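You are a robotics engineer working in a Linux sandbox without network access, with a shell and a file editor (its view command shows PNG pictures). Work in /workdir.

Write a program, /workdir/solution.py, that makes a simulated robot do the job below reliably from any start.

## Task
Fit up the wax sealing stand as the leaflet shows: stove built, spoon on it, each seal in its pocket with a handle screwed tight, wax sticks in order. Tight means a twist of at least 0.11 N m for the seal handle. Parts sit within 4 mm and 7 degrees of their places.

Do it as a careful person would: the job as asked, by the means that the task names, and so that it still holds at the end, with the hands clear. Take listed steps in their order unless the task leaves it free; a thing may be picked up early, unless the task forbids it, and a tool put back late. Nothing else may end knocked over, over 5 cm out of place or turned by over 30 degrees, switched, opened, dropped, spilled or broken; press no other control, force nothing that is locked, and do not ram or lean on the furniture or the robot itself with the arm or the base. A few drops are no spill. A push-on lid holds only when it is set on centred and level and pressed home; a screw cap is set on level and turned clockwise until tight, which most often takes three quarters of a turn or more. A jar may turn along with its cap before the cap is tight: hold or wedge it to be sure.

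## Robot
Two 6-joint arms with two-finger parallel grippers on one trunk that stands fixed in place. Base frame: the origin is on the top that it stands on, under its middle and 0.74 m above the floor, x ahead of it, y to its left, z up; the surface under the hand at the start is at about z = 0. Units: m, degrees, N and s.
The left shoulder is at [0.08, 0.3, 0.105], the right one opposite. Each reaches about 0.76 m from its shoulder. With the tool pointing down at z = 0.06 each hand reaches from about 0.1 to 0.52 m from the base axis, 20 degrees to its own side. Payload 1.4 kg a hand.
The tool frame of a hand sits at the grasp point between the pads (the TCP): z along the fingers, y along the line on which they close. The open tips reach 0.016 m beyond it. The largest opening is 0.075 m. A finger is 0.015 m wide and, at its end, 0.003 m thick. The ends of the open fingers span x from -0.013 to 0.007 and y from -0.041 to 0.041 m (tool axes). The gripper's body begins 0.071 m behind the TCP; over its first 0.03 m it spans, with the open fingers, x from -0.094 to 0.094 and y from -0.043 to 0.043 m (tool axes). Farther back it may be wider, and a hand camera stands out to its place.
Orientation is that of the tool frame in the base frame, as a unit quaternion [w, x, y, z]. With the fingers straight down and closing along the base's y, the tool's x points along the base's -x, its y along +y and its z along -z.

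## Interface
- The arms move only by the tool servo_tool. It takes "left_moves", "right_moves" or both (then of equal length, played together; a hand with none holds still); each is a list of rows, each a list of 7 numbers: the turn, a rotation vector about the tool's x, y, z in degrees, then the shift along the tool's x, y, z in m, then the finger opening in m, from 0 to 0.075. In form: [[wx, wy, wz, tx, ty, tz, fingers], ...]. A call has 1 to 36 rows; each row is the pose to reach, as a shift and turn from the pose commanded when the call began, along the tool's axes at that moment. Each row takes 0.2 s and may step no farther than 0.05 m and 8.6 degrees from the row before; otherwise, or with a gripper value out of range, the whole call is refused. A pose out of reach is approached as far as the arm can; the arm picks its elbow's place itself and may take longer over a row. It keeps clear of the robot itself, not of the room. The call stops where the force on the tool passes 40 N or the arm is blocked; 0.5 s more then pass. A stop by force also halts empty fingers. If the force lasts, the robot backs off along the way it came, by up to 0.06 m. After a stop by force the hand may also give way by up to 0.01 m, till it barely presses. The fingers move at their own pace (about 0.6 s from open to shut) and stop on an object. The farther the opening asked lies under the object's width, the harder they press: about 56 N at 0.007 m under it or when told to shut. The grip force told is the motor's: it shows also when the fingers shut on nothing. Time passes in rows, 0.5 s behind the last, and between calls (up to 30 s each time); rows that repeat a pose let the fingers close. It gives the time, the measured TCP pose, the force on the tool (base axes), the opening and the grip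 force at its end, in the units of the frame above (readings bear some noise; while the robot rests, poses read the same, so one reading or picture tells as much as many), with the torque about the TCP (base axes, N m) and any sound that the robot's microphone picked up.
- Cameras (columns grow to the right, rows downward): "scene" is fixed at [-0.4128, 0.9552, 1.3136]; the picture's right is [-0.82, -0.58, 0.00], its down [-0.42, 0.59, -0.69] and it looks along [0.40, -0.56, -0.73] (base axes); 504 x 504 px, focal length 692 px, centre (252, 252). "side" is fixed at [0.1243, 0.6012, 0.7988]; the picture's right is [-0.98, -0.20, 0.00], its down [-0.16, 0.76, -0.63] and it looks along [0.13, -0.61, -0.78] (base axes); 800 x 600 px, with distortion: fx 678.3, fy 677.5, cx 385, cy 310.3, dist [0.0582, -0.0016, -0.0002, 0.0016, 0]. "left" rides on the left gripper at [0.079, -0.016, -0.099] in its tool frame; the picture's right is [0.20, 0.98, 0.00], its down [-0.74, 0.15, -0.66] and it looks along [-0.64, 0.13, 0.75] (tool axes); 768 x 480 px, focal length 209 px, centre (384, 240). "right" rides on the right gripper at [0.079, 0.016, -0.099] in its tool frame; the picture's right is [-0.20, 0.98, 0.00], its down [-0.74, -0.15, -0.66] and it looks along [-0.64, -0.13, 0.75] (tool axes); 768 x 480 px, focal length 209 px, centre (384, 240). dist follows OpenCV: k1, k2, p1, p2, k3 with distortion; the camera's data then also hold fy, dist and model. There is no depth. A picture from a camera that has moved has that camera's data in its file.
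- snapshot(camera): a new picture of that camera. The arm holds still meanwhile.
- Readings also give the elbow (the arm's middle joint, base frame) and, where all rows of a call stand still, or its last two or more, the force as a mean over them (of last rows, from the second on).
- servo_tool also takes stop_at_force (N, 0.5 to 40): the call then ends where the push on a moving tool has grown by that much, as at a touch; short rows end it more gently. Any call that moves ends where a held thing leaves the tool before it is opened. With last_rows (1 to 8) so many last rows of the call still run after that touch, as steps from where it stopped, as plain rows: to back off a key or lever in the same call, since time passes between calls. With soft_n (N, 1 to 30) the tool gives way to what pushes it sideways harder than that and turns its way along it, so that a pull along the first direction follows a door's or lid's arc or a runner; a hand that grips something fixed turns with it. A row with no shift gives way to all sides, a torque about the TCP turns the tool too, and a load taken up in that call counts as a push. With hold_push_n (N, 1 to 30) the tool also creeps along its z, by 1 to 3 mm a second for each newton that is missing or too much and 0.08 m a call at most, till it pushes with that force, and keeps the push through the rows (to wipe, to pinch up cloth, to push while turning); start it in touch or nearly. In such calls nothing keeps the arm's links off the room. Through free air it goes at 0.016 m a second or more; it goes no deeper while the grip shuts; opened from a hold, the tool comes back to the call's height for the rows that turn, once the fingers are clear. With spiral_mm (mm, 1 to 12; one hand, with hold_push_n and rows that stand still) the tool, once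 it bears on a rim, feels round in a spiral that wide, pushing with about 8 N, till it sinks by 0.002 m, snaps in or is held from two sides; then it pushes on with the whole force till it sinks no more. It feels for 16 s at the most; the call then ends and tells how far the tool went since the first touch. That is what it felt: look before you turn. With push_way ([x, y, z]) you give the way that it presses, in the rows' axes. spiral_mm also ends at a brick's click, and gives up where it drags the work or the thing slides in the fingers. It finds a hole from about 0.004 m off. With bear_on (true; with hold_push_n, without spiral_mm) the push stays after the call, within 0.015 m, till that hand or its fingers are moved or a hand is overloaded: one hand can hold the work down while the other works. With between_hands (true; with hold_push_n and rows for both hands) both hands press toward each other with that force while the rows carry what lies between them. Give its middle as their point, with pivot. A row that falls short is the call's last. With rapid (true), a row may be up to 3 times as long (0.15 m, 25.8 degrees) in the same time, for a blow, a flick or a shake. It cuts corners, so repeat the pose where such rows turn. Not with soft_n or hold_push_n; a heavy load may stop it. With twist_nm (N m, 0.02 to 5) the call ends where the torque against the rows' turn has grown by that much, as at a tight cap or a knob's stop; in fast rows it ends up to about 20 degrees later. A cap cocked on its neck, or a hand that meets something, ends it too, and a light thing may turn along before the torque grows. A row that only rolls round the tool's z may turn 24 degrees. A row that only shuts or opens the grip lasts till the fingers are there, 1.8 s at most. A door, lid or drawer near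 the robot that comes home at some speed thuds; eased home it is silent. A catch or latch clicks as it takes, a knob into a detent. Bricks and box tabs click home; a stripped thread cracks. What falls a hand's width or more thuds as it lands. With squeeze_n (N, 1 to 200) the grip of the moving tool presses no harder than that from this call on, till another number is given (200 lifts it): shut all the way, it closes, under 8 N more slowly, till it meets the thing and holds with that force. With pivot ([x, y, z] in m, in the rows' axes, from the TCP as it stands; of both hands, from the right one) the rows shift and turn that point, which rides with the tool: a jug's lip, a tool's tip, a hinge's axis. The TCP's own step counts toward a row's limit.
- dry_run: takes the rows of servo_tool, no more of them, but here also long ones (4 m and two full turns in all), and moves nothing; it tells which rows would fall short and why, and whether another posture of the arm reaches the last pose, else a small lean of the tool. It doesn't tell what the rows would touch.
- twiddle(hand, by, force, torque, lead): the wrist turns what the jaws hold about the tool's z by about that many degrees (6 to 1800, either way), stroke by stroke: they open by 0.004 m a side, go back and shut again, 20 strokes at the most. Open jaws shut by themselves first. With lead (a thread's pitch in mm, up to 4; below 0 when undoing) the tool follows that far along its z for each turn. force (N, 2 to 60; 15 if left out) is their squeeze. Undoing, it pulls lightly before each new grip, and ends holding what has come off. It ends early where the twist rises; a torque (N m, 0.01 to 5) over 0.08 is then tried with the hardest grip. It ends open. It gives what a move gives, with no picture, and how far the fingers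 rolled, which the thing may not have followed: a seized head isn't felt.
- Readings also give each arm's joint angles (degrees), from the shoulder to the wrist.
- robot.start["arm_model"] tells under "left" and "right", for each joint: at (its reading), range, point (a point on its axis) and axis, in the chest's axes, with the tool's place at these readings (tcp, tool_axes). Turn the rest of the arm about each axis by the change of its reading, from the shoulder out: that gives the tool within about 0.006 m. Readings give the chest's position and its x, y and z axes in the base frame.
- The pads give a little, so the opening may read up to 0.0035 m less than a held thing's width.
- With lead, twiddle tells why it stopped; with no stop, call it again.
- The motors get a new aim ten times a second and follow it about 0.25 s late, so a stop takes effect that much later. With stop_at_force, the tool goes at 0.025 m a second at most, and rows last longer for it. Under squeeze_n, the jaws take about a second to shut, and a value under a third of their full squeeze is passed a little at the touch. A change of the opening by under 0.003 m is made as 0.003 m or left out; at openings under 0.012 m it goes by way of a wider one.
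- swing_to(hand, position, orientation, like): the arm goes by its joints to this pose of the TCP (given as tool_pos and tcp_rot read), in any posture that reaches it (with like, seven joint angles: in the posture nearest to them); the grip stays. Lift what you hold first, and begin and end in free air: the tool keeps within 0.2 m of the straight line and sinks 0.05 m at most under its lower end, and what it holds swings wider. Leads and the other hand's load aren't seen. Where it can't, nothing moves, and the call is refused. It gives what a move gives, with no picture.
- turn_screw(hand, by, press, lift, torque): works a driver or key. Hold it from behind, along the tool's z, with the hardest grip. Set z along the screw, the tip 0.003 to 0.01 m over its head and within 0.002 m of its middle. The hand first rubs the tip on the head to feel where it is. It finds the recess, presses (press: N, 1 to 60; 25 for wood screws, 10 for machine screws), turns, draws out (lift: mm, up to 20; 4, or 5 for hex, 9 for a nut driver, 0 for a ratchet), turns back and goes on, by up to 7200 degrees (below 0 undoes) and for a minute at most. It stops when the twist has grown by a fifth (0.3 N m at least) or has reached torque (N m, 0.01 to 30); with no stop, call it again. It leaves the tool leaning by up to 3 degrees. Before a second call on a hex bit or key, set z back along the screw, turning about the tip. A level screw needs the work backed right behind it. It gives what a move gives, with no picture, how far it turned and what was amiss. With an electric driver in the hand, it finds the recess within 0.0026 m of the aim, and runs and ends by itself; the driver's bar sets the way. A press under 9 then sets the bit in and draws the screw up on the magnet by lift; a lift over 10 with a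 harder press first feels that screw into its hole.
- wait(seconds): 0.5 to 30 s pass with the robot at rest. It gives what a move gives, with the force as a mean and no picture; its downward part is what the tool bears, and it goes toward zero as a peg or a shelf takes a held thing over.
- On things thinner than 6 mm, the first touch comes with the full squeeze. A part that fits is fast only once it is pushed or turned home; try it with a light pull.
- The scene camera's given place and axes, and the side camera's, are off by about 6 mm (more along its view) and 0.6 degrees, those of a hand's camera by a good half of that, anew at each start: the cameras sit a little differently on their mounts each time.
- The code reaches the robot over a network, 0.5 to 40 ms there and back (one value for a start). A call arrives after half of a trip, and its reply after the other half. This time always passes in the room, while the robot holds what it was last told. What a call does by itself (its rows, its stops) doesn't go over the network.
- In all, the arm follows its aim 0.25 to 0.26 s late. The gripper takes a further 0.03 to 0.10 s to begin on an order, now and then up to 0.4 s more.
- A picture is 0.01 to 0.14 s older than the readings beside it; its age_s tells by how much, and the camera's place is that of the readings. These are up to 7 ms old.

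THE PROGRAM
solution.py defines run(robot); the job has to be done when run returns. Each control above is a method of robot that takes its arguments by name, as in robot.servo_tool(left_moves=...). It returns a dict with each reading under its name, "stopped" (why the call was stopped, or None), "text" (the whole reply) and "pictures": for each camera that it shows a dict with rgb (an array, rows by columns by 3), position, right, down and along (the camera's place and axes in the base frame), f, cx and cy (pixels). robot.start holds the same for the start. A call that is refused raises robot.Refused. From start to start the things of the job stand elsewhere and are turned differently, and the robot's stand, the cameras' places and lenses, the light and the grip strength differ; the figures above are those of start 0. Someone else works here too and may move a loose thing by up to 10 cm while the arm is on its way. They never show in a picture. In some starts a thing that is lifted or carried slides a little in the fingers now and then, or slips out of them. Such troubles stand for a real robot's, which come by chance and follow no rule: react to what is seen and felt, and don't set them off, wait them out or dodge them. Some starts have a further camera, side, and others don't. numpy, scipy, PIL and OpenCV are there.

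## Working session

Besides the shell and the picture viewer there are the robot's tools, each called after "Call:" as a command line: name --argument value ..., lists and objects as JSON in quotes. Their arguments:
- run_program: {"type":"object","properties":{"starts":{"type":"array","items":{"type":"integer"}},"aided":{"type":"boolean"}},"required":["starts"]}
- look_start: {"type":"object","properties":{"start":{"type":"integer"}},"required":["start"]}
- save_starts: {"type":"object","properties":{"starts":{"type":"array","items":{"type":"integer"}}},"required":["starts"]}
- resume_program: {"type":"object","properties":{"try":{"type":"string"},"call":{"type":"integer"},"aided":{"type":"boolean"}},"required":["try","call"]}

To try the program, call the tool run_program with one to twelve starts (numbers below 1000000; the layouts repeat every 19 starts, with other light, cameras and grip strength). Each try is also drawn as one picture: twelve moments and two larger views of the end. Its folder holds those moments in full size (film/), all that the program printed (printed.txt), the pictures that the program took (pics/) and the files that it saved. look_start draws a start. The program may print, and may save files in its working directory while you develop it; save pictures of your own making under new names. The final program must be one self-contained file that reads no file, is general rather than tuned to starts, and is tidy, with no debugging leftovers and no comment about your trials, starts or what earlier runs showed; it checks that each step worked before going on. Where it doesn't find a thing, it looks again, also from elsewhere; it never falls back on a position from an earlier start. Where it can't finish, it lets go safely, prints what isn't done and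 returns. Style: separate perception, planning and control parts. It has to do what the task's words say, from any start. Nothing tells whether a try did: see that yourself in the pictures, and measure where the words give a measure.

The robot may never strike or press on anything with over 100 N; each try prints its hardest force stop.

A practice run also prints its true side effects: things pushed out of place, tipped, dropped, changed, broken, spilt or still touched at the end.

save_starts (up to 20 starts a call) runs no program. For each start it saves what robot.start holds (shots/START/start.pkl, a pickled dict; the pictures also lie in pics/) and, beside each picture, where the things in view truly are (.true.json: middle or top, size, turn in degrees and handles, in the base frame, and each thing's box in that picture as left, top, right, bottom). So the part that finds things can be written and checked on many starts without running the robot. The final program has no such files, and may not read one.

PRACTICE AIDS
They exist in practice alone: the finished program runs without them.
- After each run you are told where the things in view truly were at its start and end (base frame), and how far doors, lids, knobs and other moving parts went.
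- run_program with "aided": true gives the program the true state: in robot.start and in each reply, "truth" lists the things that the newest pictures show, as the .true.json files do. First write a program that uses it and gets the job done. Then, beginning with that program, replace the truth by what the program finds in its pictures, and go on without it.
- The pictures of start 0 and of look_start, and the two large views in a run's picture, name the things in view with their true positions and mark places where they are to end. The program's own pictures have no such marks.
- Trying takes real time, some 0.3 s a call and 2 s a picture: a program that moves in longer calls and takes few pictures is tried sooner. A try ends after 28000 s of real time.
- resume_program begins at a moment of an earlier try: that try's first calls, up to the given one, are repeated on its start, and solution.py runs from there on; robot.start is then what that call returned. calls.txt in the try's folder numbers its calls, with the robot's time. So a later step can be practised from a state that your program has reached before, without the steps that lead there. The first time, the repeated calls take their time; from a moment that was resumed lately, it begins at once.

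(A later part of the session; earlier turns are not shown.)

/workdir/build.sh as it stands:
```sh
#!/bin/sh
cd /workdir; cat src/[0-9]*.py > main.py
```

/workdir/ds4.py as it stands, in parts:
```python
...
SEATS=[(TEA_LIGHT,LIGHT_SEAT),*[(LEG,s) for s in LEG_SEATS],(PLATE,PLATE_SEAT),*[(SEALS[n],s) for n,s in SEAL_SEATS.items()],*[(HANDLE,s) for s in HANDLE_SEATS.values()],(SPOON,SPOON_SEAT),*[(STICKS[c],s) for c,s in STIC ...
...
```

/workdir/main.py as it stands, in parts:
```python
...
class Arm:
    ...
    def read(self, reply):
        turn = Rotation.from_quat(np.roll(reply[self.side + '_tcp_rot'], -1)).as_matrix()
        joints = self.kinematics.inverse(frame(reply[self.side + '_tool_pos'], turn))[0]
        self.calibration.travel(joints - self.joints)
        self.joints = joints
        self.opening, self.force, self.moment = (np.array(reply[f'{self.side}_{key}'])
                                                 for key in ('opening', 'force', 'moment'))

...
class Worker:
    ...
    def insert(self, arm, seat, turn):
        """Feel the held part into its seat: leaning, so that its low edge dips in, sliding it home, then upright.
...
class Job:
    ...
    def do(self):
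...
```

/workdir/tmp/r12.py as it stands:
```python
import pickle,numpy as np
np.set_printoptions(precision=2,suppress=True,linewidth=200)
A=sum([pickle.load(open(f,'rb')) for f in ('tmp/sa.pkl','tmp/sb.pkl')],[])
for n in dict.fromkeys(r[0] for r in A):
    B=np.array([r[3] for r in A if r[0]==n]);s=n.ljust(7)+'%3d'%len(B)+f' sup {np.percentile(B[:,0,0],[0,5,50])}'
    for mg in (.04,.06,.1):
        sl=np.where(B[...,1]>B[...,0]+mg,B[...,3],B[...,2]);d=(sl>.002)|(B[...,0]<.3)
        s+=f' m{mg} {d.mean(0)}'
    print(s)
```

```bash
cd /workdir && cat src/70_skills.py
```

```text
def ramp(*stages):
    """A stroke through stages, each a tool pose, a force, and the number of rows that lead to it."""
    stroke = [stages[0][:2]]
    for (start, before, _), (end, after, rows) in zip(stages, stages[1:]):
        stroke += [(nudged(start, gap(end, start) * share), before + (after - before) * share)
                   for share in np.arange(1, rows + 1) / rows]
    return stroke


class Worker:
    """The two arms, the first at work and the second parked, and what they can do with a part."""

    PUSH = 2.0  # N: enough to feel a part into its seat, too little to shove the stand
    EMPTY = 0.003  # the opening under which the fingers hold nothing
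    TWIST, SCREW_SQUEEZE = 0.13, 25  # N m over the free twist; N, at which the pads slip before a thread is overloaded
    # How far from its last place a part is sought, how far beyond the board, and from what distance.
    SEARCHES = (0.13, 0.05, 0.28), (0.24, 0.09, 0.24), (np.inf, 0.05, 0.31), (np.inf, 0.13, 0.23)

    def __init__(self, robot, scene):
        self.scene = scene
        self.arms = [Arm(robot, side, scene) for side in ('right', 'left')]
        self.expect_parked()

    # ---- getting about

    def expect_parked(self):
        for arm, other in self.arms, self.arms[::-1]:
            arm.kinematics.other = other.kinematics.capsules(other.kinematics.parked)

    def park(self, arm):
        if np.abs(arm.kinematics.parked - arm.joints).max() > rad(5):
            arm.follow(plan_route(arm, arm.kinematics.parked, arm.fingers, Relief(self.scene.bodies())))

    def use(self, arm):
        if arm is not self.arms[0]:
            self.park(self.arms[0])
            self.arms.reverse()

    def withdraw(self):
        self.park(self.arms[0])

    def get_bearings(self):
        """Have each arm find the stand and calibrate itself on it; returns the pictures taken."""
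        pictures = []
        for arm in self.arms:
            arm.follow(joint_steps(arm.joints, arm.kinematics.rest - rad([0, 16, -6, 0, 0, 0])))
        for arm in self.arms[::-1]:
            side = np.sign(arm.kinematics.base[1])

            def move(x, y, z, roll, pitch):
                yaw = heading(np.array([x, side * y]) - arm.calibration.state[:2]) + side * rad(roll)
                arm.follow(joint_steps(arm.joints, arm.path_of(tool_pose((x, side * y, z), yaw, rad(pitch)))))

            for view in (-0.06, 0.13, 0.17, 10, 10), (-0.09, 0.05, 0.18, 20, 15), (-0.08, 0.2, 0.18, -20, 15):
                move(*view)
                if arm.find_stand():
                    break
            else:
                raise Trouble('the stand is not in sight')
            for view in (-0.05, 0.05, 0.15, 40, 25), (-0.11, 0.08, 0.15, -20, 10), (-0.04, 0.11, 0.15, 10, 25):
                move(*view)
                pictures.append(arm.look())
            self.scene.robot = frame(np.r_[arm.calibration.state[:2] - arm.kinematics.base, 0])
            if arm is not self.arms[0]:
                self.park(arm)
        return pictures

    # ---- looking around

    def survey(self, points, distance, times, pictures=(), least=1):
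        """Add to pictures till each point is seen so many times, from different sides and within a distance."""
        lookouts = Lookouts(self.arms, points, distance, Relief(self.scene.bodies()))
        pictures = [picture for picture in pictures if picture.located]
        for picture in pictures:
            lookouts.note(picture)
        while len(pictures) < 30 and (lookout := lookouts.next(self.arms[0], times, least)):
            arm, tool = lookout
            try:
                self.use(arm)
                arm.fingers = FULL_OPENING
                arm.travel(tool)
            except Refusal:
                continue
            if arm.look().located:
                pictures.append(arm.picture)
                lookouts.note(arm.picture)
        log(' survey', len(points), distance, len(pictures), (lookouts.counts < times).sum())
        return pictures

    def review(self, parts):
        """Look afresh at some parts, and at where the lost ones were; returns the pictures."""
        known = [part for part in parts if part.pose is not None and not self.scene.covered(part)]
        points = [carry(self.scene.pose(part), part.kind.middle) for part in known]
        points += [carry(part.last, part.kind.middle) for part in self.scene.parts if part.last is not None]
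        pictures = self.survey(np.array(points), 0.24, 2) if points else []
        for part in known if pictures else ():
            self.scene.track(part, pictures)
        return pictures

    def seek(self, parts, pictures=()):
        """Look for those of some parts that are lost: near where they were, then everywhere."""
        for radius, margin, distance in self.SEARCHES:
            lost, points = [part for part in parts if part.pose is None], self.scene.ground(margin)
            apart = np.min([np.linalg.norm(points[:, :2] - part.last[:2, 3], axis=1) for part in lost if part.last is not None]
                           + [np.full(len(points), np.inf)], 0)
            if lost and (apart <= radius).any():
                pictures = self.survey(points[apart <= radius], distance, 1, pictures, 2)
                if pictures:
                    Finder(self.scene, pictures).find(lost)
                log(' seek', radius, [(p.kind.name, p.pose is not None and (carry(p.pose, p.kind.middle) * 1e3).round(), p.pose is not None and true_at(p, self.scene)) for p in lost])
                pictures = ()
        for part in parts:
            part.last = None

    # ---- taking, holding and letting go

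    def pick(self, part, plan):
        arm, pictures, planned = plan.arm, [], part.pose
        self.use(arm)
        arm.fingers = min(plan.width + 2 * FINGER_ROOM, FULL_OPENING)
        arm.travel(backed(part.pose @ plan.grasp, HOVER))
        for height in (HOVER, 0.012, 0, 0, 0):
            if pictures:
                arm.line(backed(part.pose @ plan.grasp, height))
            pictures.append(arm.look())
            part.pose = planned
            self.scene.track(part, pictures)
            if part.pose is None:
                raise Trouble(f'the {part.kind.name} is not where it was')
            miss = gap(arm.tool, backed(part.pose @ plan.grasp, height))
            log('  pick', height, fmt(miss), pictures[-1].counts)
            if height == 0 and np.linalg.norm(miss[:3]) < 0.0016:
                break
        arm.grip(0, part.kind.squeeze)
        # The pads centre the part between them and square it up.
        pose = inv(arm.tool) @ part.pose
        gripped = pose @ plan.grasp
        pose = shifted(turned(pose, turn_between(gripped[:3, 1], Y), gripped[:3, 3]), -gripped[1, 3] * Y)
        arm.load, part.pose = Load(part, pose, pose, arm.opening), None
        log('  gripped', arm.opening, plan.width)
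        if not -0.0045 < arm.opening - plan.width < 0.002:
            self.let_go(arm)
            raise Trouble(f'the {part.kind.name} is not gripped as planned')
        arm.line(backed(arm.tool, 0.008), backed(arm.tool, HOVER), step=0.008)
        self.regard(arm, arm.look())

    def fit_load(self, arm, views, tries):
        """Fit the held part to pictures, given with their cameras' poses in the tool."""
        screens = [(shape, inv(arm.tool) @ pose) for shape, pose in self.scene.screens(arm.held)]
        return fit_in_hand(arm.load.part.kind, arm.load.known, views, screens, tries)

    def regard(self, arm, picture, tries=20):
        """See by the hand's own camera whether the held part has slid."""
        load = arm.load
        if arm.opening < self.EMPTY:
            raise Trouble(f'the {load.part.kind.name} has slipped out')
        kept, best = self.fit_load(arm, [(picture, picture.mount)], tries)
        fit = best if best.support > kept.support + 0.06 else kept
        slide = np.linalg.norm(carry(fit.pose - load.known, load.part.kind.shape.corners), axis=1).max()
        load.doubtful |= slide > 0.002 or (tries > 0 and fit.support < 0.3) or abs(arm.opening - load.opening) > 0.0015
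        log('   in hand', fmt(gap(fit.pose, load.known)), fit.count, '%.2f %.2f' % (kept.support, best.support), '%.1f' % (slide * 1e3), arm.opening, 'DOUBT' * int(load.doubtful), true_held(arm, kept.pose))
        load.pose, load.opening = kept.pose, arm.opening

    def witness(self, arm):
        """Have the other arm look at the held part from the side: the hand's own camera cannot tell how far it slid."""
        other, load, views = self.arms[1], arm.load, [(arm.picture, arm.picture.mount)]
        other.kinematics.other, other.fingers = arm.kinematics.capsules(arm.joints), FULL_OPENING
        load.part.pose = arm.held
        for tool in plan_side_views(other, arm, Relief(self.scene.bodies()))[:20:4]:
            try:
                other.travel(tool)
            except Refusal:
                continue
            picture = other.look()
            camera = inv(arm.tool) @ picture.pose
            hulls = [on_finger(hull, np.sign(camera[1, 3]), arm.opening) for hull in FINGER_HULLS] + [BODY_HULL]
            picture.leave_out(carry(arm.tool, hull) for hull in hulls)
            if picture.located:
                views.append((picture, camera))
                break
        self.park(other)
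        self.expect_parked()
        load.part.pose = None
        kept, best = self.fit_load(arm, views, 60)
        fit = best if best.support > kept.support + 0.1 / len(views) ** 2 else kept
        log('   WITNESS', len(views), (views[-1][1][:3, 3] * 1e3).round(), fmt(gap(fit.pose, load.known)), fit.count, '%.2f %.2f' % (kept.support, best.support), true_held(arm, fit.pose))
        load.pose, load.known, load.doubtful = fit.pose, fit.pose, False
        if fit.support < 0.25:
            raise Trouble(f'it is not clear how the {load.part.kind.name} sits in the hand')

    def let_go(self, arm):
        """Open the fingers and back off; the part counts as lost. Returns pictures of where it may have come to rest."""
        self.scene.lose(arm.load.part, arm.held)
        arm.load = None
        arm.grip(max(arm.opening, 0.008) + 0.002 + 2 * FINGER_ROOM)
        beside = arm.look()
        self.back_off(arm)
        return [beside, arm.look()]

    @staticmethod
    def back_off(arm):
        for height in (HOVER, 0.02, 0.01):
            try:
                return arm.line(backed(arm.tool, height), step=0.008)
            except Refusal:
                continue

    def set_down(self, arm, target):
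        """Put the held part on the board at a pose."""
        arm.travel(backed(target @ inv(arm.load.pose), 0.015))
        self.regard(arm, arm.look())
        tool = target @ inv(arm.load.pose)
        arm.press(ramp((arm.tool, 0 * Z, 0), (shifted(tool, 0.003 * Z), 0 * Z, 3), (tool, -Z, 3), (tool, 0 * Z, 1)), 0 * Z)
        part = arm.load.part
        self.let_go(arm)
        self.seek([part], self.review([]))

    def free_hands(self):
        """Get the working hand clear and empty, and the other arm parked."""
        arm = self.arms[0]
        self.park(self.arms[1])
        self.expect_parked()
        if arm.load:
            arm.load.part.pose = None
            arm.grip(0, arm.load.part.kind.squeeze)
            if arm.opening < self.EMPTY:
                self.scene.lose(arm.load.part, self.scene.dropped(arm.load.part.kind, arm.held))
                arm.load = None
        if not arm.load and arm.fingers == 0:
            arm.grip(arm.opening + 2 * FINGER_ROOM)
        if arm.tool[2, 3] < 0.14:
            self.back_off(arm)
        if arm.load:
            self.set_down(arm, plan_aside(arm, Relief(self.scene.bodies())))

    def recover(self, place):
        """After trouble at a place: free the hands, see what has become of the parts around, and seek the lost ones."""
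        self.scene.landmarks.doubt_stand(0.002)
        for arm in self.arms:
            arm.calibration.doubt_base(0.001)
        self.free_hands()
        pictures = self.review([part for part in self.scene.parts if part.pose is not None
                                and np.linalg.norm(self.scene.pose(part)[:2, 3] - place[:2]) < 0.12])
        self.seek([part for part in self.scene.parts if part.last is not None], pictures)

    # ---- fitting

    def insert(self, arm, seat, turn):
        """Feel the held part into its seat: leaning, so that its low edge dips in, sliding it home, then upright.
        Returns whether it went all the way down."""
        def tool(ahead, height, lean):
            return feeling_pose(self.scene.stand @ seat.pose @ turn, seat, lead, ahead, height, lean) @ inv(load.pose)

        def depth():
            return gap(tool(0, 0, 0), arm.tool)[2]

        load, back, push = arm.load, -0.002 * bool(seat.tilt), -self.PUSH * Z
        clear = 0.003 + np.abs(np.sin(seat.tilt)) * np.abs(load.part.kind.shape.solids[0].rings[0]).max()
        for attempt in range(5):
            leads = plan_lead(arm, seat, self.scene.stand @ seat.pose @ turn, Relief(self.scene.bodies()))
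            lead = leads[attempt % len(leads)]
            (arm.line if attempt else arm.travel)(tool(back, clear + 0.008 + 0.006 * load.doubtful, 1))
            self.regard(arm, arm.look())
            if load.doubtful or FORCE_WITNESS:
                self.witness(arm)
            miss = arm.settle(lambda: tool(back, clear, 1), 0.0016 if seat.tilt else 0.001)
            self.regard(arm, arm.picture)
            log('  hover', deg(heading(lead)).round(), fmt(gap(arm.tool, tool(back, clear, 1))), arm.picture.counts, self.scene.landmarks.stand * 1e3)
            load.doubtful |= miss > 0.004
            if load.doubtful:
                continue
            slide, foot = self.PUSH * lead * bool(seat.tilt), load.pose[:3, 3]
            stages = [(arm.tool, 0 * Z, 0), (tool(back, 0, 1), 0 * Z, 2), (tool(back, 0, 1), push, 2)]
            if seat.tilt:
                stages += [(tool(0.0005, -0.001, 1), push + slide, 6), (tool(0.0005, -0.003, 0), push + slide / 3, 6)]
            arm.press(ramp(*stages, (tool(0, -min(seat.depth, 0.006), 0), push, 3)), foot)
            self.scene.landmarks.doubt_stand(0.001)
            self.regard(arm, arm.look(), 0)
            log('  felt', fmt(gap(arm.tool, tool(0, 0, 0))), arm.force, self.scene.landmarks.stand * 1e3)
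            if depth() > 0.0025:
                for harder in (1, 2.5):
                    rows = 2 + int((seat.depth - depth()) / 0.004)
                    arm.press(ramp((arm.tool, push, 0), (tool(0, -seat.depth, 0), harder * push, max(rows, 2))), foot)
                    self.regard(arm, arm.look(), 0)
                    log('  down', fmt(gap(arm.tool, tool(0, 0, 0))), arm.force, self.scene.landmarks.stand * 1e3)
                    if depth() > seat.depth - 0.0025:
                        break
                arm.press(ramp((arm.tool, push, 0), (arm.tool, 0 * Z, 2)), foot)
                return depth() > seat.depth - 0.0035 and not load.doubtful
            arm.press(ramp((arm.tool, push, 0), (arm.tool, 0 * Z, 1), (shifted(arm.tool, 0.008 * Z), 0 * Z, 3)), foot)
            load.doubtful = True
        raise Trouble(f'the {load.part.kind.name} does not go in')

    def place(self, arm, seat, turn):
        """Leave the held part in a seat, and see that it sits there."""
        part = arm.load.part
        home, pictures = self.insert(arm, seat, turn), self.let_go(arm)
        if home:
            part.pose, part.last = self.scene.stand @ seat.pose @ turn, None
            self.scene.accept(part, seat)
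            self.scene.track(part, pictures)
        if not part.seat:
            self.seek([part], self.review([]))
            if not self.scene.accept(part, seat):
                raise Trouble(f'the {part.kind.name} does not sit in its place')
        log('  seated', home, true_at(part, self.scene))

    def tighten(self, handle):
        """Screw a handle down stroke by stroke, till one stroke clearly meets the twist, or two in a row meet it."""
        arm, arc = plan_strokes(self.arms, self.scene.pose(handle), Relief(self.scene.bodies([handle])))
        if arm is None:
            raise Impasse('no arm can turn the handle')
        self.use(arm)
        opening = arm.fingers = 0.026 + 2 * FINGER_ROOM
        arm.travel(backed(self.scene.pose(handle) @ arc[0], 0.02))
        arm.look()
        log('  strokes', arm.side, len(arc), deg(arm.path_of(self.scene.pose(handle) @ arc[[0, -1]])).round().tolist())
        arm.settle(lambda: self.scene.pose(handle) @ arc[0], 0.0025)
        bulb, bottom = carry(inv(arc[0]), 0.055 * Z), handle.seat.pose[2, 3] - handle.seat.thread
        turned_by, firm, free = 0, 0, []
        while turned_by < 6 and firm < 2:
            stroke = arc[:6] if firm else arc
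            miss = gap(arm.tool, self.scene.pose(handle) @ arc[0])
            arm.grip(0, self.SCREW_SQUEEZE)
            if not 0.021 < arm.opening < 0.028:
                raise Trouble('the handle is not gripped as planned')
            arm.press([(tool, -Z) for tool in self.scene.pose(handle) @ stroke], bulb)
            twist = arm.moment[2] - np.median(free or 0)
            firm = firm + 1 + (twist > 1.4 * self.TWIST and len(free) > 2) if twist > self.TWIST else 0
            free += [arm.moment[2]] * (not firm)
            log('   stroke', '%.2f' % turned_by, fmt(miss), arm.opening, '%.2f' % arm.moment[2], self.scene.landmarks.stand * 1e3, true_at(handle, self.scene))
            arm.grip(opening)
            self.scene.landmarks.doubt_stand(0.0003)
            share = (len(stroke) - 1) / STROKE_STEPS
            turned_by, handle.pose[2, 3] = turned_by + share, max(bottom, handle.pose[2, 3] - share * THREAD_PITCH)
            if firm < 2:
                arm.follow(arm.path_of(self.scene.pose(handle) @ stroke[-2::-1]))
            arm.look()
        beside = arm.picture
        self.back_off(arm)
        self.scene.track(handle, [beside, arm.look()])
        handle.tight = firm >= 2 and handle.seat is not None and handle.pose[2, 3] < bottom + 0.0025
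        if not handle.tight:
            raise Trouble('the handle does not screw down tight')
```

```bash
cd /workdir && cat ds3.py xp.py dev.py py && cat tmp/offplan.py && cat tmp/allfind.sh
```

```text
from ds2 import *
class Run:
    def __init__(s,run):
        d=s.d=glob.glob(f'/workdir/runs/{run}')[0];s.L=pickle.load(open(d+'/log.pkl','rb'));s.M=pickle.load(open(d+'/pics.pkl','rb'))
        files=[f for f in sorted(glob.glob(d+'/pics/*.png'),key=lambda f:int(f.split('/')[-1].split('_')[0])) if '/000_' not in f]
        s.F=dict(zip([i for i,l in enumerate(s.L) if l[0]=='snapshot'],files))
        s.S=next((np.array(t['centre'])*[1,1,0] for n,k,r in s.L for t in r.get('truth',[]) if t['name']=='sealing stand'),None)
    def pic(s,m):
        data=dict(s.L[m['call']][2]['pictures'][m['side']]);data['rgb']=cv2.imread(s.F[m['call']])[...,::-1]
        p=Picture(data,m['mount'],m['opening']);p.pose,p.located,p.meta,p.file,p.call=m['pose'],m['located'],m,s.F[m['call']],m['call']
        p.truth=[dict(t,centre=np.array(t['centre'])-s.S) for t in s.L[m['call']][2].get('truth',[])]
        return p
    def pics(s,a,b): return [s.pic(m) for m in s.M if a<=m['call']<=b]
    def scene(s,p):
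        sc=Scene();sc.landmarks.stand=p.meta['stand'].copy();sc.unseen=[];sc.robot=frame([-s.S[0],-s.S[1],0]);return sc
def label(im,t):
    cv2.putText(im,str(t),(3,12),0,.4,(0,255,255),1);return im
"""helpers for experiments"""
import sys,time,pickle,traceback
from main import *
from dev import Logged
np.set_printoptions(suppress=True,precision=1,linewidth=200)
LOG=[]
def say(*a):
    with open('my.txt','a') as f: print(*a,file=f)
def fmt(g): return f'{g[:3]*1e3} {deg(g[3:])}'
def view(a,x,y,z,roll=0,pitch=0):
    return tool_pose([x,y,z],heading(np.array([x,y])-a.calibration.state[:2])+rad(roll),rad(pitch))
def anchor(a):
    sg=1 if a.side=='left' else -1
    a.line(view(a,-0.05,sg*0.29,0.17,0,5),view(a,-0.06,sg*0.13,0.17,sg*10,5),step=.03)
    assert a.find_stand()
    for v in [(-.04,sg*.04,.15,sg*40,20),(-.1,sg*.08,.14,-sg*20,5),(-.02,sg*.1,.14,sg*10,25)]:
        try: a.line(view(a,*v),step=.03,turn=rad(6));a.look()
        except Trouble: say('unreachable',v)
def settle(a,T,tol=.001,n=4):
    for k in range(n):
        a.line(T);a.look();e=gap(a.tool,T);say('   settle',fmt(e))
        if np.linalg.norm(e[:3])<tol: break
def truth(robot,name,near=None):
    S=np.array([t['centre'] for t in robot.start['truth'] if t['name']=='sealing stand'][0])*[1,1,0]
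    for n,k,r in robot.log[::-1]:
        c=[t for t in r.get('truth',[]) if t['name']==name]
        if c:
            t=min(c,key=lambda t:np.linalg.norm((t['centre']-S)[:2]-near[:2])) if near is not None else c[0]
            return '(%.0f %.0f %.0f y%.0f t%.0f)'%(*(np.array(t['centre'])-S)*1e3,t['yaw'],t['tilt'])
def wrapped(go):
    def run(robot):
        robot=Logged(robot);with_truth(robot)
        try: go(robot)
        except Exception: say(traceback.format_exc())
        finally: robot.save();pickle.dump(PICS,open('pics.pkl','wb'))
    return run
def ramp(a,b,n):
    g=gap(b[0],a[0]);return [(nudged(a[0],g*k/n),a[1]+(b[1]-a[1])*k/n) for k in range(0,n+1)]

def true_parts(robot,scene):
    """seed the scene from the truth"""
    T={}
    for n,k,r in robot.log:
        for t in r.get('truth',[]): T[(t['name'],)+tuple(np.round(np.array(t['centre'][:2])/.01))]=t
    S=np.array([t['centre'] for t in T.values() if t['name']=='sealing stand'][0])*[1,1,0]
    
    K={'tea light':TEA_LIGHT,'stove plate':PLATE,'seal handle':HANDLE,'melting spoon':SPOON,'stove leg':LEG,'sealing wax stick':STICKS['red'],**{k.name:k for k in SEALS.values()}}
    for t in T.values():
        if t['name'] not in K: continue
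        k=K[t['name']];c=np.array(t['centre'])-S;R=spin(Z,rad(t['yaw']+{'hexagon seal':30,'oval seal':90,'melting spoon':180}.get(t['name'],0)))@spin(Y,rad(t['tilt']))
        if any(p.pose is not None and p.kind.name[-5:]==k.name[-5:] and np.linalg.norm(carry(p.pose,k.middle)-c)<.01 for p in scene.parts): continue
        k=STICKS[['blue','red','green'][int(round((c[0]+.03)/.045))]] if 'stick' in t['name'] else k
        P=frame(c-R@k.middle,R);next(p for p in scene.parts if p.kind is k and p.pose is None).pose=P
def reyaw(scene,part,pics):
    k=part.kind;c=carry(part.pose,k.middle);best=None
    for a in rad(np.arange(0,360,10)):
        P=turned(part.pose,Z*a,c)
        f=fit_shape(k.shape,P,doubt([.002]*3,[3,3,6],lever=P[:3,:3]@k.middle),[(p,p.pose) for p in pics],reaches=(4,2))
        if best is None or f.support>best.support: best=f
    part.pose=best.pose;say('reyaw',best.support,best.count)
def in_hand(a):
    p=a.look();k=a.load.part.kind
    f=fit_shape(k.shape,a.load.pose,doubt([.0007,.0003,.0007],[.5,1.5,.5],lever=-a.load.pose[:3,3]),[(p,p.mount)])
    say('   in hand',fmt(gap(f.pose,a.load.pose)),f.count,'%.2f'%f.support);a.load.pose=f.pose
def pick(scene,part,plan):
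    a=plan.arm;a.fingers=min(plan.width+2*FINGER_ROOM,.075)
    a.travel(backed(part.pose@plan.grasp,HOVER));pics=[]
    for h in (None,.012,0,0):
        if h is not None: a.line(backed(part.pose@plan.grasp,h))
        pics.append(a.look());f=scene.track(part,pics);e=gap(a.tool,backed(part.pose@plan.grasp,HOVER if h is None else h))
        say('  pick',h,fmt(e),f.count,'%.2f'%f.support,pics[-1].counts)
        if h==0 and np.linalg.norm(e[:3])<.0015: break
    r=a.grip(0,part.kind.squeeze);a.load=Load(part,inv(a.tool)@part.pose);a.load.pose[1,3]-=carry(a.load.pose,plan.grasp[:3,3])[1];part.pose=None
    say('  gripped',a.opening,r[a.side+'_gripper_force']);in_hand(a)
    a.line(backed(a.tool,HOVER));in_hand(a)

import main
_f0=main.Arm.follow
def _follow(s,path,**o):
    q0=s.joints.copy();r=_f0(s,path,**o)
    with open('moves.txt','a') as f: print(int(s.side=='left'),*s.joints,*(s.joints-q0),*(s.aim-s.joints),*s.slack,*(s.joints-s.calibration.PLAY*s.slack-path[-1]),*s.bias,file=f)
    return r
main.Arm.follow=_follow

PICS=[]
_l0=main.Arm.look
def _look(s,picture=None):
    p=_l0(s,picture);p.call=len(s.robot.log)-1
    PICS.append(dict(call=p.call,side=s.side,pose=p.pose,mount=p.mount,opening=p.opening,located=p.located,counts=p.counts,stand=s.scene.landmarks.stand.copy(),tool=s.tool,load=s.load and (s.load.part.kind.name,s.load.pose.copy())));return p
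main.Arm.look=_look
def with_truth(robot):
    def TRUE(part,scene):
        n='sealing wax stick' if 'stick' in part.kind.name else part.kind.name
        return truth(robot,n,carry(scene.pose(part),part.kind.middle)) if 'truth' in robot.start else ''
    def HELD(arm,pose):
        if 'truth' not in robot.start: return ''
        k=arm.load.part.kind;n='sealing wax stick' if 'stick' in k.name else k.name
        S=np.array([t['centre'] for t in robot.start['truth'] if t['name']=='sealing stand'][0])*[1,1,0]
        P=arm.tool@pose;c=carry(P,k.middle)
        r=[r for n_,k_,r in robot.log[::-1][:40] if n_=='snapshot'][:1]
        c_=[t for t in (r[0].get('truth',[]) if r else []) if t['name']==n]
        if not c_: return 'T?'
        t=min(c_,key=lambda t:np.linalg.norm(t['centre']-S-c))
        return 'T(%.0f %.0f %.0f t%.0f/%.0f)'%(*(c-t['centre']+S)*1e3,deg(angle_between(P[:3,2],Z)),t['tilt'])
    def NOW(job): return '%.0f/%d'%([r['time_s'] for n,k,r in robot.log if 'time_s' in r][-1],len(robot.log)-1)
    main.TRUE,main.HELD,main.NOW=TRUE,HELD,NOW
import pickle, time, copy
class Logged:
    """logs every call; pictures are left out (they are in pics/)"""
    def __init__(s,robot): s._r=robot; s.log=[('start',{},robot.start)]; s.start=robot.start; s.Refused=robot.Refused
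    def __getattr__(s,n):
        f=getattr(s._r,n)
        def g(**k):
            r=f(**k); q=dict(r); q['wall']=time.time()
            if 'pictures' in q: q['pictures']={c:{a:b for a,b in p.items() if a!='rgb'} for c,p in r['pictures'].items()}
            s.log.append((n,k,q)); return r
        return g
    def save(s): pickle.dump(s.log,open('log.pkl','wb'))
#!/bin/sh
OMP_NUM_THREADS=1 PYTHONPATH=/workdir:/workdir/tmp:$PYTHONPATH exec python "$@"
import sys,pickle,time,json,glob
sys.path.insert(0,'/workdir')
from xp import *
import main
main.log=lambda *a:print(*a)
class R: pass
def make(i):
    r=R();r.start=pickle.load(open(f'/workdir/shots/{i}/start.pkl','rb'))
    import tools_cam
    T=tools_cam.truth(i);T=list(T.values()) if isinstance(T,dict) else T
    r.log=[('s',{},{'truth':T})];job=Job(r);true_parts(r,job.scene)
    S=np.array([t['centre'] for t in T if t['name']=='sealing stand'][0])
    for a in job.worker.arms: a.calibration.state[:2]=a.kinematics.base-S[:2];a.joints=a.kinematics.parked
    job.scene.robot=frame([-S[0],-S[1],0])
    job.scene.leaflet=leaflet_shape(.42),frame([0,-.02,0])
    job.scene.unseen=[]
    return job
if __name__=='__main__':
  for i in map(int,sys.argv[1:]):
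    job=make(i);sc=job.scene;t0=time.time();out=[]
    steps=[(TEA_LIGHT,LIGHT_SEAT)]+[(LEG,s) for s in sorted(LEG_SEATS,key=lambda s:-s.pose[0,3])]+[(PLATE,PLATE_SEAT)]+[(SEALS[n],s) for n,s in SEAL_SEATS.items()]+[(HANDLE,Seat(s.pose@raised(.022),.005,-rad(8))) for s in SEAL_SEATS.values()]+[(SPOON,SPOON_SEAT)]+[(STICKS[c],s) for c,s in STICK_SEATS.items()]
    for kind,seat in steps:
        parts=[p for p in sc.parts if p.kind is kind and not p.seat and p.pose is not None]
        if not parts: out.append(kind.name[:5]+':none');continue
        txt=kind.name[:6]+':'
        for _ in range(3):
            opts=[]
            for p in parts:
                tg,rl=sc.stand@seat.pose@kind.symmetry,Relief(sc.bodies([p]));opts.append((p,tg,rl,plan_move(job.worker.arms,kind,p.pose,tg,rl)))
            d=[(p,pl) for p,_,_,pl in opts if pl]
            if d:
                p,pl=min(d,key=lambda o:o[1].cost);txt+='%s%.1f'%(pl.arm.side[0],pl.cost);p.pose,p.seat=pl.target,seat;break
            for p,tg,rl,_ in opts:
                pl=plan_staging(job.worker.arms,kind,p.pose,tg,rl)
                if pl: txt+='S%s%.1f>'%(pl.arm.side[0],pl.cost);p.pose=pl.target;break
            else: txt+='FAIL';break
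        if kind is HANDLE and p.seat:
            a,arc=plan_strokes(job.worker.arms,p.pose,Relief(sc.bodies([p])));txt+='/%s%d'%(a.side[0],len(arc)) if a else '/NONE'
        out.append(txt)
    print(i,' '.join(out),'%.0fs'%(time.time()-t0),flush=True)
(./py tmp/t_find.py q 0 1 2 3 > tmp/o1.txt; ./py tmp/t_find.py qs 0 1 2 3 >> tmp/o1.txt) & (./py tmp/t_find.py q 4 5 6 7 > tmp/o2.txt; ./py tmp/t_find.py qs 4 5 6 7 >> tmp/o2.txt); wait; cat tmp/o1.txt tmp/o2.txt | sed 's/\[ */[/g; s/  */ /g'
```

```bash
cd /workdir && python - <<'E'
import re
s=open('ds4.py').read()
a=s.index('SEATS=[');b=s.index('\n',a)
s=s[:a]+'import main\nSEATS=[(s.kind,s) for s in main.SEATS]'+s[b:]
open('ds4.py','w').write(s)
s=open('tmp/offplan.py').read()
a=s.index('    steps=[');b=s.index('\n',a)
s=s[:a]+'    steps=[(s.kind,s) for s in SEATS]'+s[b:]
open('tmp/offplan.py','w').write(s)
E
(time ./py tmp/r11.py tmp/sa.pkl 018_start1 018_start2) > tmp/o1.txt 2>&1 &
(time ./py tmp/r11.py tmp/sb.pkl 018_start3 018_start4) > tmp/o2.txt 2>&1; wait; cat tmp/o1.txt tmp/o2.txt; ./py tmp/r12.py
```

```text
real	1m43.117s
user	1m34.830s
sys	0m0.242s

real	1m17.499s
user	1m10.610s
sys	0m0.256s
light    8 sup [0.42 0.44 0.56] m0.04 [0.38 1.   1.   0.88] m0.06 [0.25 1.   1.   0.88] m0.1 [0.25 1.   1.   0.88]
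leg     23 sup [0.28 0.39 0.64] m0.04 [0.04 0.78 0.35 0.78] m0.06 [0.04 0.74 0.35 0.74] m0.1 [0.04 0.61 0.35 0.61]
plate    9 sup [0.66 0.67 0.74] m0.04 [0. 1. 1. 1.] m0.06 [0. 1. 1. 1.] m0.1 [0. 1. 1. 1.]
seal    34 sup [0.39 0.48 0.65] m0.04 [0.   1.   1.   0.74] m0.06 [0.   1.   1.   0.74] m0.1 [0.   1.   1.   0.74]
handle  41 sup [0.41 0.47 0.55] m0.04 [0.1  1.   0.98 0.76] m0.06 [0.07 1.   0.95 0.66] m0.1 [0.   1.   0.88 0.39]
spoon    7 sup [0.66 0.66 0.69] m0.04 [0. 1. 1. 1.] m0.06 [0. 1. 1. 1.] m0.1 [0.   1.   1.   0.86]
stick   35 sup [0.47 0.51 0.59] m0.04 [0.17 0.83 0.4  0.89] m0.06 [0.11 0.6  0.29 0.8 ] m0.1 [0.   0.37 0.14 0.63]
```

```bash
cd /workdir && (./py tmp/offplan.py 0 1 2 3 4 5 6 7 8 > tmp/o1.txt 2>&1 & ./py tmp/offplan.py 9 10 11 12 14 15 16 17 18 13 > tmp/o2.txt 2>&1; wait; cat tmp/o1.txt tmp/o2.txt)
```

```text
0 tea li:l0.8 stove :l0.8 stove :l0.9 stove :l0.9 stove :l1.1 square:r0.8 hexago:r0.8 oval s:r0.9 seal h:r2.0/r21 seal h:r2.6/r21 seal h:Sr3.0>r1.4/r21 meltin:l1.3 red wa:l0.8 green :l1.0 blue w:l0.9 5s
1 tea li:l0.8 stove :l0.9 stove :l1.0 stove :l0.9 stove :l2.0 square:r1.5 hexago:r1.2 oval s:r1.1 seal h:r1.7/l19 seal h:r1.9/r21 seal h:r1.9/r21 meltin:l2.2 red wa:l0.9 green :l1.0 blue w:l0.9 3s
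2 tea li:l0.8 stove :l0.9 stove :l1.0 stove :l0.9 stove :r1.3 square:r1.5 hexago:r0.9 oval s:r1.2 seal h:r2.1/r19 seal h:r2.3/r21 seal h:r2.6/r21 meltin:l1.6 red wa:l0.9 green :l1.0 blue w:l0.9 2s
3 tea li:l0.9 stove :l1.1 stove :l1.2 stove :l1.2 stove :r1.0 square:r1.1 hexago:r0.9 oval s:r1.0 seal h:r2.1/r21 seal h:r2.2/r21 seal h:r2.1/r21 meltin:Sr1.6>l1.2 red wa:l1.1 green :l1.3 blue w:l1.2 3s
4 tea li:l0.8 stove :l0.9 stove :l1.0 stove :l0.9 stove :l0.9 square:r1.1 hexago:r1.1 oval s:r1.2 seal h:r1.6/l19 seal h:r1.8/r21 seal h:r1.8/r21 meltin:l1.3 red wa:l0.9 green :l1.0 blue w:l0.9 2s
5 tea li:l1.1 stove :l1.1 stove :l1.2 stove :l1.2 stove :r1.0 square:r0.9 hexago:r1.0 oval s:r1.1 seal h:r1.6/r21 seal h:r2.4/r21 seal h:r3.0/r21 meltin:l1.5 red wa:l1.1 green :l1.3 blue w:l1.2 2s
6 tea li:r0.7 stove :l0.9 stove :l1.0 stove :l1.0 stove :r1.0 square:r1.1 hexago:r0.8 oval s:r0.8 seal h:r1.5/r21 seal h:r1.9/r21 seal h:r1.7/r21 meltin:r1.7 red wa:l1.0 green :l1.1 blue w:l1.0 2s
7 tea li:l0.8 stove :l0.9 stove :l0.9 stove :l0.9 stove :r1.1 square:r1.5 hexago:r1.0 oval s:r1.0 seal h:r2.2/l19 seal h:r2.3/r21 seal h:r2.5/r21 meltin:l1.1 red wa:l0.9 green :l1.0 blue w:l0.9 2s
8 tea li:l0.8 stove :l0.9 stove :l0.9 stove :l0.9 stove :l0.9 square:r1.1 hexago:r0.8 oval s:r1.3 seal h:r2.9/r19 seal h:r3.2/r21 seal h:Sr1.1>r1.4/r21 meltin:l1.3 red wa:l0.9 green :l1.0 blue w:l0.9 5s
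9 tea li:r7.8 stove :l0.8 stove :l0.9 stove :l0.9 stove :l2.1 square:r1.0 hexago:r0.8 oval s:r0.8 seal h:r1.5/r21 seal h:r2.1/r21 seal h:r2.0/r21 meltin:l2.0 red wa:l0.8 green :l1.0 blue w:l0.9 3s
10 tea li:l0.8 stove :l1.0 stove :l1.1 stove :l1.1 stove :l1.6 square:r1.0 hexago:r0.9 oval s:r1.0 seal h:r2.3/r21 seal h:Sr3.6>r1.4/r21 seal h:FAIL meltin:FAIL red wa:l1.0 green :l1.1 blue w:l1.1 10s
11 tea li:l0.8 stove :l1.0 stove :l1.1 stove :l1.1 stove :r1.2 square:r1.0 hexago:r0.9 oval s:r0.9 seal h:r2.8/r21 seal h:r2.6/r21 seal h:r2.0/r21 meltin:Sl1.3>l1.2 red wa:l1.0 green :l1.1 blue w:l1.1 4s
12 tea li:r0.8 stove :l1.1 stove :r1.1 stove :l1.2 stove :Sr7.6>r0.8 square:r1.1 hexago:r0.8 oval s:r0.7 seal h:r1.9/r21 seal h:r2.2/r21 seal h:r4.7/r21 meltin:l3.5 red wa:l1.1 green :l1.2 blue w:l1.2 4s
14 tea li:r1.1 stove :l1.1 stove :l1.2 stove :l1.2 stove :r1.1 square:r0.8 hexago:r0.7 oval s:r1.4 seal h:r2.1/r21 seal h:r2.0/r21 seal h:r2.4/r21 meltin:FAIL red wa:l1.1 green :l1.3 blue w:l1.2 4s
15 tea li:l0.9 stove :l1.1 stove :l1.2 stove :l1.2 stove :r1.1 square:r1.0 hexago:r0.9 oval s:r0.9 seal h:r2.1/r21 seal h:r3.4/r21 seal h:Sr1.2>r1.3/r21 meltin:r2.1 red wa:l1.1 green :l1.3 blue w:l1.2 5s
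16 tea li:l0.8 stove :l0.8 stove :l0.9 stove :l0.9 stove :r1.3 square:r0.9 hexago:r0.8 oval s:r0.7 seal h:r1.6/r21 seal h:r1.7/r21 seal h:r1.7/r21 meltin:l2.1 red wa:l0.8 green :l1.0 blue w:l0.9 2s
17 tea li:l0.9 stove :l0.8 stove :l0.9 stove :l0.9 stove :l1.0 square:r0.8 hexago:r0.8 oval s:r1.1 seal h:r2.1/r21 seal h:r2.0/r21 seal h:r2.0/r21 meltin:l3.1 red wa:l0.8 green :l1.0 blue w:l0.9 3s
18 tea li:l0.7 stove :l0.9 stove :l1.0 stove :l0.9 stove :l1.1 square:r1.2 hexago:r1.0 oval s:r1.3 seal h:r1.7/l19 seal h:r2.0/r21 seal h:r2.3/r21 meltin:FAIL red wa:l0.9 green :l1.0 blue w:l0.9 4s
Traceback (most recent call last):
  File "/workdir/tmp/offplan.py", line 20, in <module>
    job=make(i);sc=job.scene;t0=time.time();out=[]
  File "/workdir/tmp/offplan.py", line 11, in make
    r.log=[('s',{},{'truth':T})];job=Job(r);true_parts(r,job.scene)
                                            ~~~~~~~~~~^^^^^^^^^^^^^
  File "/workdir/xp.py", line 45, in true_parts
    S=np.array([t['centre'] for t in T.values() if t['name']=='sealing stand'][0])*[1,1,0]
               ~~~~~~~~~~~~~~~~~~~~~~~~~~~~~~~~~~~~~~~~~~~~~~~~~~~~~~~~~~~~~~~^^^
IndexError: list index out of range
```

```bash
cd /workdir && cat > solution.py <<'E'
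import sys,os; sys.path.insert(0,'/workdir')
from xp import *
@wrapped
def run(robot):
    Job(robot).do()
E
./build.sh && ./py tmp/undef.py main.py; cp -r src tmp/src_ctx7; cat tmp/show.sh tmp/ctx.sh
```

```text
undefined TRUE true_at
undefined HELD true_held
undefined NOW now
unused local thick finger_points
unused local middle resting
unused local i genexpr
unused local i genexpr
unused local hand elbow_room
unused local radii elbow_room
unused local forearm elbow_room
unused local start ramp
unused local before ramp
unused local end ramp
unused local after ramp
unused local arms plan
unused local targets plan
unused globals {'wax_stick', 'run'}
unused methods/attrs set()
#!/bin/sh
sed -n "$2,$3p" runs/$1/my.txt | grep -v '^      \|stock' | grep -v "${X:-NOTHING}" | sed 's/  */ /g; s/-0\.0/0/g; s/0\.0 /0 /g; s/attempt:[0-9]* //; s/array(//g; s/\.0,/,/g; s/seal handle/H/; s/wax stick//; s/stove //' | cut -c1-${W:-120}
#!/bin/sh
# ctx.sh RUN before after from to : lines around TROUBLE
grep -v '^      \|stock' runs/$1/my.txt | sed 's/  */ /g; s/-0\.0/0/g; s/0\.0 /0 /g; s/attempt:[0-9]* //; s/array(//g' | cut -c1-${W:-130} | grep -n -B$2 -A$3 TROUBLE | sed -n "${4:-1},${5:-60}p"
```

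Call:
run_program --starts '[47,48,52,56]' --aided true

```text
start 47: the program ran to its end; ended at 1430 s after 731 calls; force stops 0; side effects: none; picture: runs/019_start47/film.png
truly, at the start (base frame, m): tea light middle [0.147, 0.243, 0.016], turned -114.0 degrees; stove leg middle [0.327, 0.19, 0.044], turned -90.0 degrees; stove leg middle [0.372, 0.19, 0.044], turned -90.0 degrees; stove leg middle [0.417, 0.19, 0.044], turned -90.0 degrees; stove plate middle [0.118, 0.109, 0.009], turned -122.0 degrees; melting spoon middle [0.185, -0.062, 0.016], turned -2.0 degrees; square seal middle [0.378, -0.191, 0.023], turned -91.0 degrees; hexagon seal middle [0.441, -0.221, 0.023], turned 80.0 degrees; oval seal middle [0.275, -0.216, 0.023], turned 56.0 degrees; sealing wax stick middle [0.372, 0.255, 0.054], turned -90.0 degrees; sealing wax stick middle [0.417, 0.255, 0.054], turned -90.0 degrees; sealing wax stick middle [0.327, 0.255, 0.054], turned -90.0 degrees; seal handle middle [0.322, -0.247, 0.02], turned -82.0 degrees; seal handle middle [0.341, -0.328, 0.02], turned -29.0 degrees; seal handle middle [0.41, -0.317, 0.02], turned -55.0 degrees; sealing stand middle [0.357, -0.01, 0.051], turned -90.0 degrees
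truly, at the end (base frame, m): tea light middle [0.382, 0.031, 0.04], turned 168.0 degrees; stove leg middle [0.405, 0.044, 0.054], turned -107.0 degrees; stove leg middle [0.382, 0.004, 0.054], turned -113.0 degrees; stove leg middle [0.359, 0.044, 0.054], turned -112.0 degrees; stove plate middle [0.376, 0.034, 0.085], turned 150.0 degrees; melting spoon middle [0.381, 0.074, 0.088], turned -90.0 degrees; square seal middle [0.393, -0.049, 0.045], turned -92.0 degrees; hexagon seal middle [0.393, -0.115, 0.045], turned 87.0 degrees; oval seal middle [0.325, -0.083, 0.045], turned 87.0 degrees; sealing wax stick middle [0.312, 0.103, 0.064], turned -90.0 degrees; sealing wax stick middle [0.312, 0.062, 0.064], turned -180.0 degrees; sealing wax stick middle [0.313, 0.022, 0.064], turned -179.0 degrees; seal handle middle [0.325, -0.083, 0.085], turned -131.0 degrees; seal handle middle [0.393, -0.049, 0.085], turned -128.0 degrees; seal handle middle [0.393, -0.115, 0.085], turned 123.0 degrees; sealing stand middle [0.357, -0.009, 0.051], turned -90.0 degrees
The stand is fitted up.

start 48: the program ran to its end; ended at 1301 s after 693 calls; force stops 0; side effects: none; picture: runs/019_start48/film.png
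truly, at the start (base frame, m): tea light middle [0.3, 0.31, 0.016], turned 28.0 degrees; stove leg middle [0.377, 0.19, 0.044], turned -90.0 degrees; stove leg middle [0.422, 0.19, 0.044], turned -90.0 degrees; stove leg middle [0.467, 0.19, 0.044], turned -90.0 degrees; stove plate middle [0.169, -0.06, 0.01], turned 143.0 degrees; melting spoon middle [0.186, 0.163, 0.013], turned 42.0 degrees; square seal middle [0.325, -0.227, 0.023], turned -40.0 degrees; hexagon seal middle [0.463, -0.18, 0.023], turned -165.0 degrees; oval seal middle [0.303, -0.151, 0.023], turned 73.0 degrees; sealing wax stick middle [0.418, 0.255, 0.054], turned -90.0 degrees; sealing wax stick middle [0.467, 0.255, 0.054], turned -90.0 degrees; sealing wax stick middle [0.377, 0.255, 0.054], turned -90.0 degrees; seal handle middle [0.354, -0.336, 0.02], turned -57.0 degrees; seal handle middle [0.461, -0.31, 0.02], turned 28.0 degrees; seal handle middle [0.515, -0.334, 0.018], turned -40.0 degrees; sealing stand middle [0.407, -0.01, 0.051], turned -90.0 degrees
truly, at the end (base frame, m): tea light middle [0.431, 0.031, 0.04], turned 5.0 degrees; stove leg middle [0.454, 0.045, 0.054], turned -93.0 degrees; stove leg middle [0.431, 0.005, 0.054], turned -110.0 degrees; stove leg middle [0.408, 0.044, 0.054], turned -125.0 degrees; stove plate middle [0.424, 0.035, 0.085], turned 151.0 degrees; melting spoon middle [0.429, 0.075, 0.088], turned -90.0 degrees; square seal middle [0.442, -0.049, 0.045], turned -91.0 degrees; hexagon seal middle [0.443, -0.115, 0.045], turned -153.0 degrees; oval seal middle [0.375, -0.082, 0.045], turned 88.0 degrees; sealing wax stick middle [0.361, 0.103, 0.064], turned -89.0 degrees; sealing wax stick middle [0.361, 0.063, 0.064], turned -90.0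 degrees; sealing wax stick middle [0.361, 0.023, 0.064], turned -90.0 degrees; seal handle middle [0.442, -0.049, 0.085], turned -126.0 degrees; seal handle middle [0.375, -0.082, 0.085], turned 168.0 degrees; seal handle middle [0.443, -0.115, 0.085], turned -145.0 degrees; sealing stand middle [0.406, -0.009, 0.051], turned -90.0 degrees
The stand is fitted up.

start 52: the program ran to its end; ended at 1567 s after 845 calls; force stops 0; side effects: none; picture: runs/019_start52/film.png
truly, at the start (base frame, m): tea light middle [0.176, 0.056, 0.014], turned 31.0 degrees; stove leg middle [0.377, 0.14, 0.044], turned -90.0 degrees; stove leg middle [0.422, 0.14, 0.044], turned -90.0 degrees; stove leg middle [0.467, 0.14, 0.044], turned -90.0 degrees; stove plate middle [0.245, -0.291, 0.013], turned -123.0 degrees; melting spoon middle [0.173, -0.123, 0.007], turned -94.0 degrees; square seal middle [0.325, -0.267, 0.023], turned -104.0 degrees; hexagon seal middle [0.298, -0.219, 0.023], turned -88.0 degrees; oval seal middle [0.481, -0.283, 0.023], turned 63.0 degrees; sealing wax stick middle [0.422, 0.205, 0.054], turned -90.0 degrees; sealing wax stick middle [0.467, 0.205, 0.054], turned -90.0 degrees; sealing wax stick middle [0.377, 0.205, 0.054], turned -90.0 degrees; seal handle middle [0.315, -0.363, 0.02], turned -158.0 degrees; seal handle middle [0.312, -0.421, 0.02], turned -79.0 degrees; seal handle middle [0.467, -0.391, 0.02], turned -63.0 degrees; sealing stand middle [0.407, -0.06, 0.051], turned -90.0 degrees
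truly, at the end (base frame, m): tea light middle [0.432, -0.02, 0.04], turned 135.0 degrees; stove leg middle [0.455, -0.006, 0.054], turned -106.0 degrees; stove leg middle [0.432, -0.046, 0.054], turned -110.0 degrees; stove leg middle [0.409, -0.006, 0.054], turned -128.0 degrees; stove plate middle [0.431, -0.026, 0.085], turned -90.0 degrees; melting spoon middle [0.173, -0.123, 0.007], turned -94.0 degrees; square seal middle [0.443, -0.1, 0.045], turned -92.0 degrees; hexagon seal middle [0.443, -0.166, 0.045], turned -93.0 degrees; oval seal middle [0.375, -0.133, 0.045], turned 87.0 degrees; sealing wax stick middle [0.363, 0.052, 0.064], turned -90.0 degrees; sealing wax stick middle [0.362, 0.012, 0.064], turned -180.0 degrees; sealing wax stick middle [0.363, -0.028, 0.064], turned -180.0 degrees; seal handle middle [0.443, -0.1, 0.085], turned 72.0 degrees; seal handle middle [0.443, -0.166, 0.085], turned -157.0 degrees; seal handle middle [0.375, -0.133, 0.085], turned -89.0 degrees; sealing stand middle [0.407, -0.06, 0.051], turned -90.0 degrees
Trouble: the seal handle does not go in.
Trouble: there is no way to take the melting spoon to its place.
Trouble: there is no way to take the melting spoon to its place.
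Trouble: there is no way to take the melting spoon to its place.
Trouble: stopped in row 15 (left hand): the held thing left the tool; the commanded pose is now the measured one.
Not done: melting spoon.

start 56: the program ran to its end; ended at 1262 s after 660 calls; force stops 0; side effects: none; picture: runs/019_start56/film.png
truly, at the start (base frame, m): tea light middle [0.184, 0.077, 0.016], turned 176.0 degrees; stove leg middle [0.377, 0.24, 0.044], turned -90.0 degrees; stove leg middle [0.422, 0.24, 0.044], turned -90.0 degrees; stove leg middle [0.467, 0.24, 0.044], turned -90.0 degrees; stove plate middle [0.282, 0.004, 0.013], turned -77.0 degrees; melting spoon middle [0.191, 0.244, 0.012], turned -167.0 degrees; square seal middle [0.308, -0.094, 0.023], turned 3.0 degrees; hexagon seal middle [0.448, -0.163, 0.023], turned -76.0 degrees; oval seal middle [0.322, -0.139, 0.023], turned -81.0 degrees; sealing wax stick middle [0.422, 0.305, 0.054], turned -90.0 degrees; sealing wax stick middle [0.467, 0.305, 0.054], turned -90.0 degrees; sealing wax stick middle [0.377, 0.305, 0.054], turned -90.0 degrees; seal handle middle [0.405, -0.332, 0.018], turned -92.0 degrees; seal handle middle [0.402, -0.265, 0.02], turned -6.0 degrees; seal handle middle [0.333, -0.291, 0.02], turned 29.0 degrees; sealing stand middle [0.407, 0.04, 0.051], turned -90.0 degrees
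truly, at the end (base frame, m): tea light middle [0.432, 0.08, 0.04], turned -160.0 degrees; stove leg middle [0.454, 0.093, 0.054], turned -119.0 degrees; stove leg middle [0.431, 0.054, 0.054], turned -106.0 degrees; stove leg middle [0.408, 0.093, 0.054], turned -112.0 degrees; stove plate middle [0.431, 0.074, 0.085], turned -90.0 degrees; melting spoon middle [0.191, 0.244, 0.012], turned -167.0 degrees; square seal middle [0.442, 0.0, 0.045], turned -1.0 degrees; hexagon seal middle [0.442, -0.066, 0.045], turned -93.0 degrees; oval seal middle [0.374, -0.033, 0.045], turned -93.0 degrees; sealing wax stick middle [0.362, 0.152, 0.064], turned -90.0 degrees; sealing wax stick middle [0.362, 0.113, 0.064], turned -91.0 degrees; sealing wax stick middle [0.362, 0.072, 0.064], turned -90.0 degrees; seal handle middle [0.374, -0.033, 0.085], turned -128.0 degrees; seal handle middle [0.442, -0.066, 0.085], turned -127.0 degrees; seal handle middle [0.442, 0.0, 0.085], turned -114.0 degrees; blue work board middle [0.347, 0.04, 0.013], turned -90.0 degrees
Trouble: there is no way to take the melting spoon to its place.
Trouble: there is no way to take the melting spoon to its place.
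Trouble: there is no way to take the melting spoon to its place.
Not done: melting spoon.
```

```bash
cd /workdir; for r in 47 48 52 56; do echo "== $r"; grep -c WITNESS runs/019_start$r/my.txt; grep -n 'TROUBLE\|STOP\|refused\|route cost\|staging\|seek\|END' runs/019_start$r/my.txt | cut -c1-220; done
```

```text
== 47
9
25:   route cost 9.3
36:   route cost 11.0
200:   route cost 37.7
249:   route cost 37.7
282:   route cost 37.7
315:   route cost 10.3
316:   route cost 9.6
389:END [] 1430/731
== 48
4
207: staging seal handle right [-180.  -335.1   17. ]
224: seek 0.13 [('seal handle', array([-180., -300.,   20.]), '(-181 -300 20 y-26 t85)')]
244:   route cost 37.9
286:   route cost 37.7
384:END [] 1302/693
== 52
11
198:   route cost 37.6
240:   route cost 37.7
287:TROUBLE the seal handle does not go in t 1030/560 attempt:2281 fill:2271 place:2157 insert:2152
292: seek 0.13 [('seal handle', array([-137.,  -56.,   20.]), '(-136 -56 20 y57 t85)')]
316:   route cost 74.7
332:TROUBLE there is no way to take the melting spoon to its place t 1316/679 attempt:2281 fill:2267 plan:2262
337:TROUBLE there is no way to take the melting spoon to its place t 1330/689 attempt:2281 fill:2267 plan:2262
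342:TROUBLE there is no way to take the melting spoon to its place t 1343/701 attempt:2281 fill:2267 plan:2262
366:   route cost 10.4
403:  STOP stopped in row 15 (left hand): the held thing left the tool; the commanded pose is now the measured one 0.0 [-1.5  0.9 -2.5]
404:TROUBLE stopped in row 15 (left hand): the held thing left the tool; the commanded pose is now the measured one t 1474/791 attempt:2281 fill:2271 place:2157 insert:2122 travel:1836 _follow:80 follow:1822 send:1805
413: seek 0.13 [('blue wax stick', array([-75., 195.,  54.]), '(-75 195 54 y-135 t0)')]
442:END ['melting spoon'] 1567/845
== 56
2
201:   route cost 37.7
234:   route cost 37.7
276:   route cost 37.7
291:TROUBLE there is no way to take the melting spoon to its place t 1092/551 attempt:2281 fill:2267 plan:2262
296:TROUBLE there is no way to take the melting spoon to its place t 1106/561 attempt:2281 fill:2267 plan:2262
301:TROUBLE there is no way to take the melting spoon to its place t 1120/570 attempt:2281 fill:2267 plan:2262
370:END ['melting spoon'] 1262/660
```

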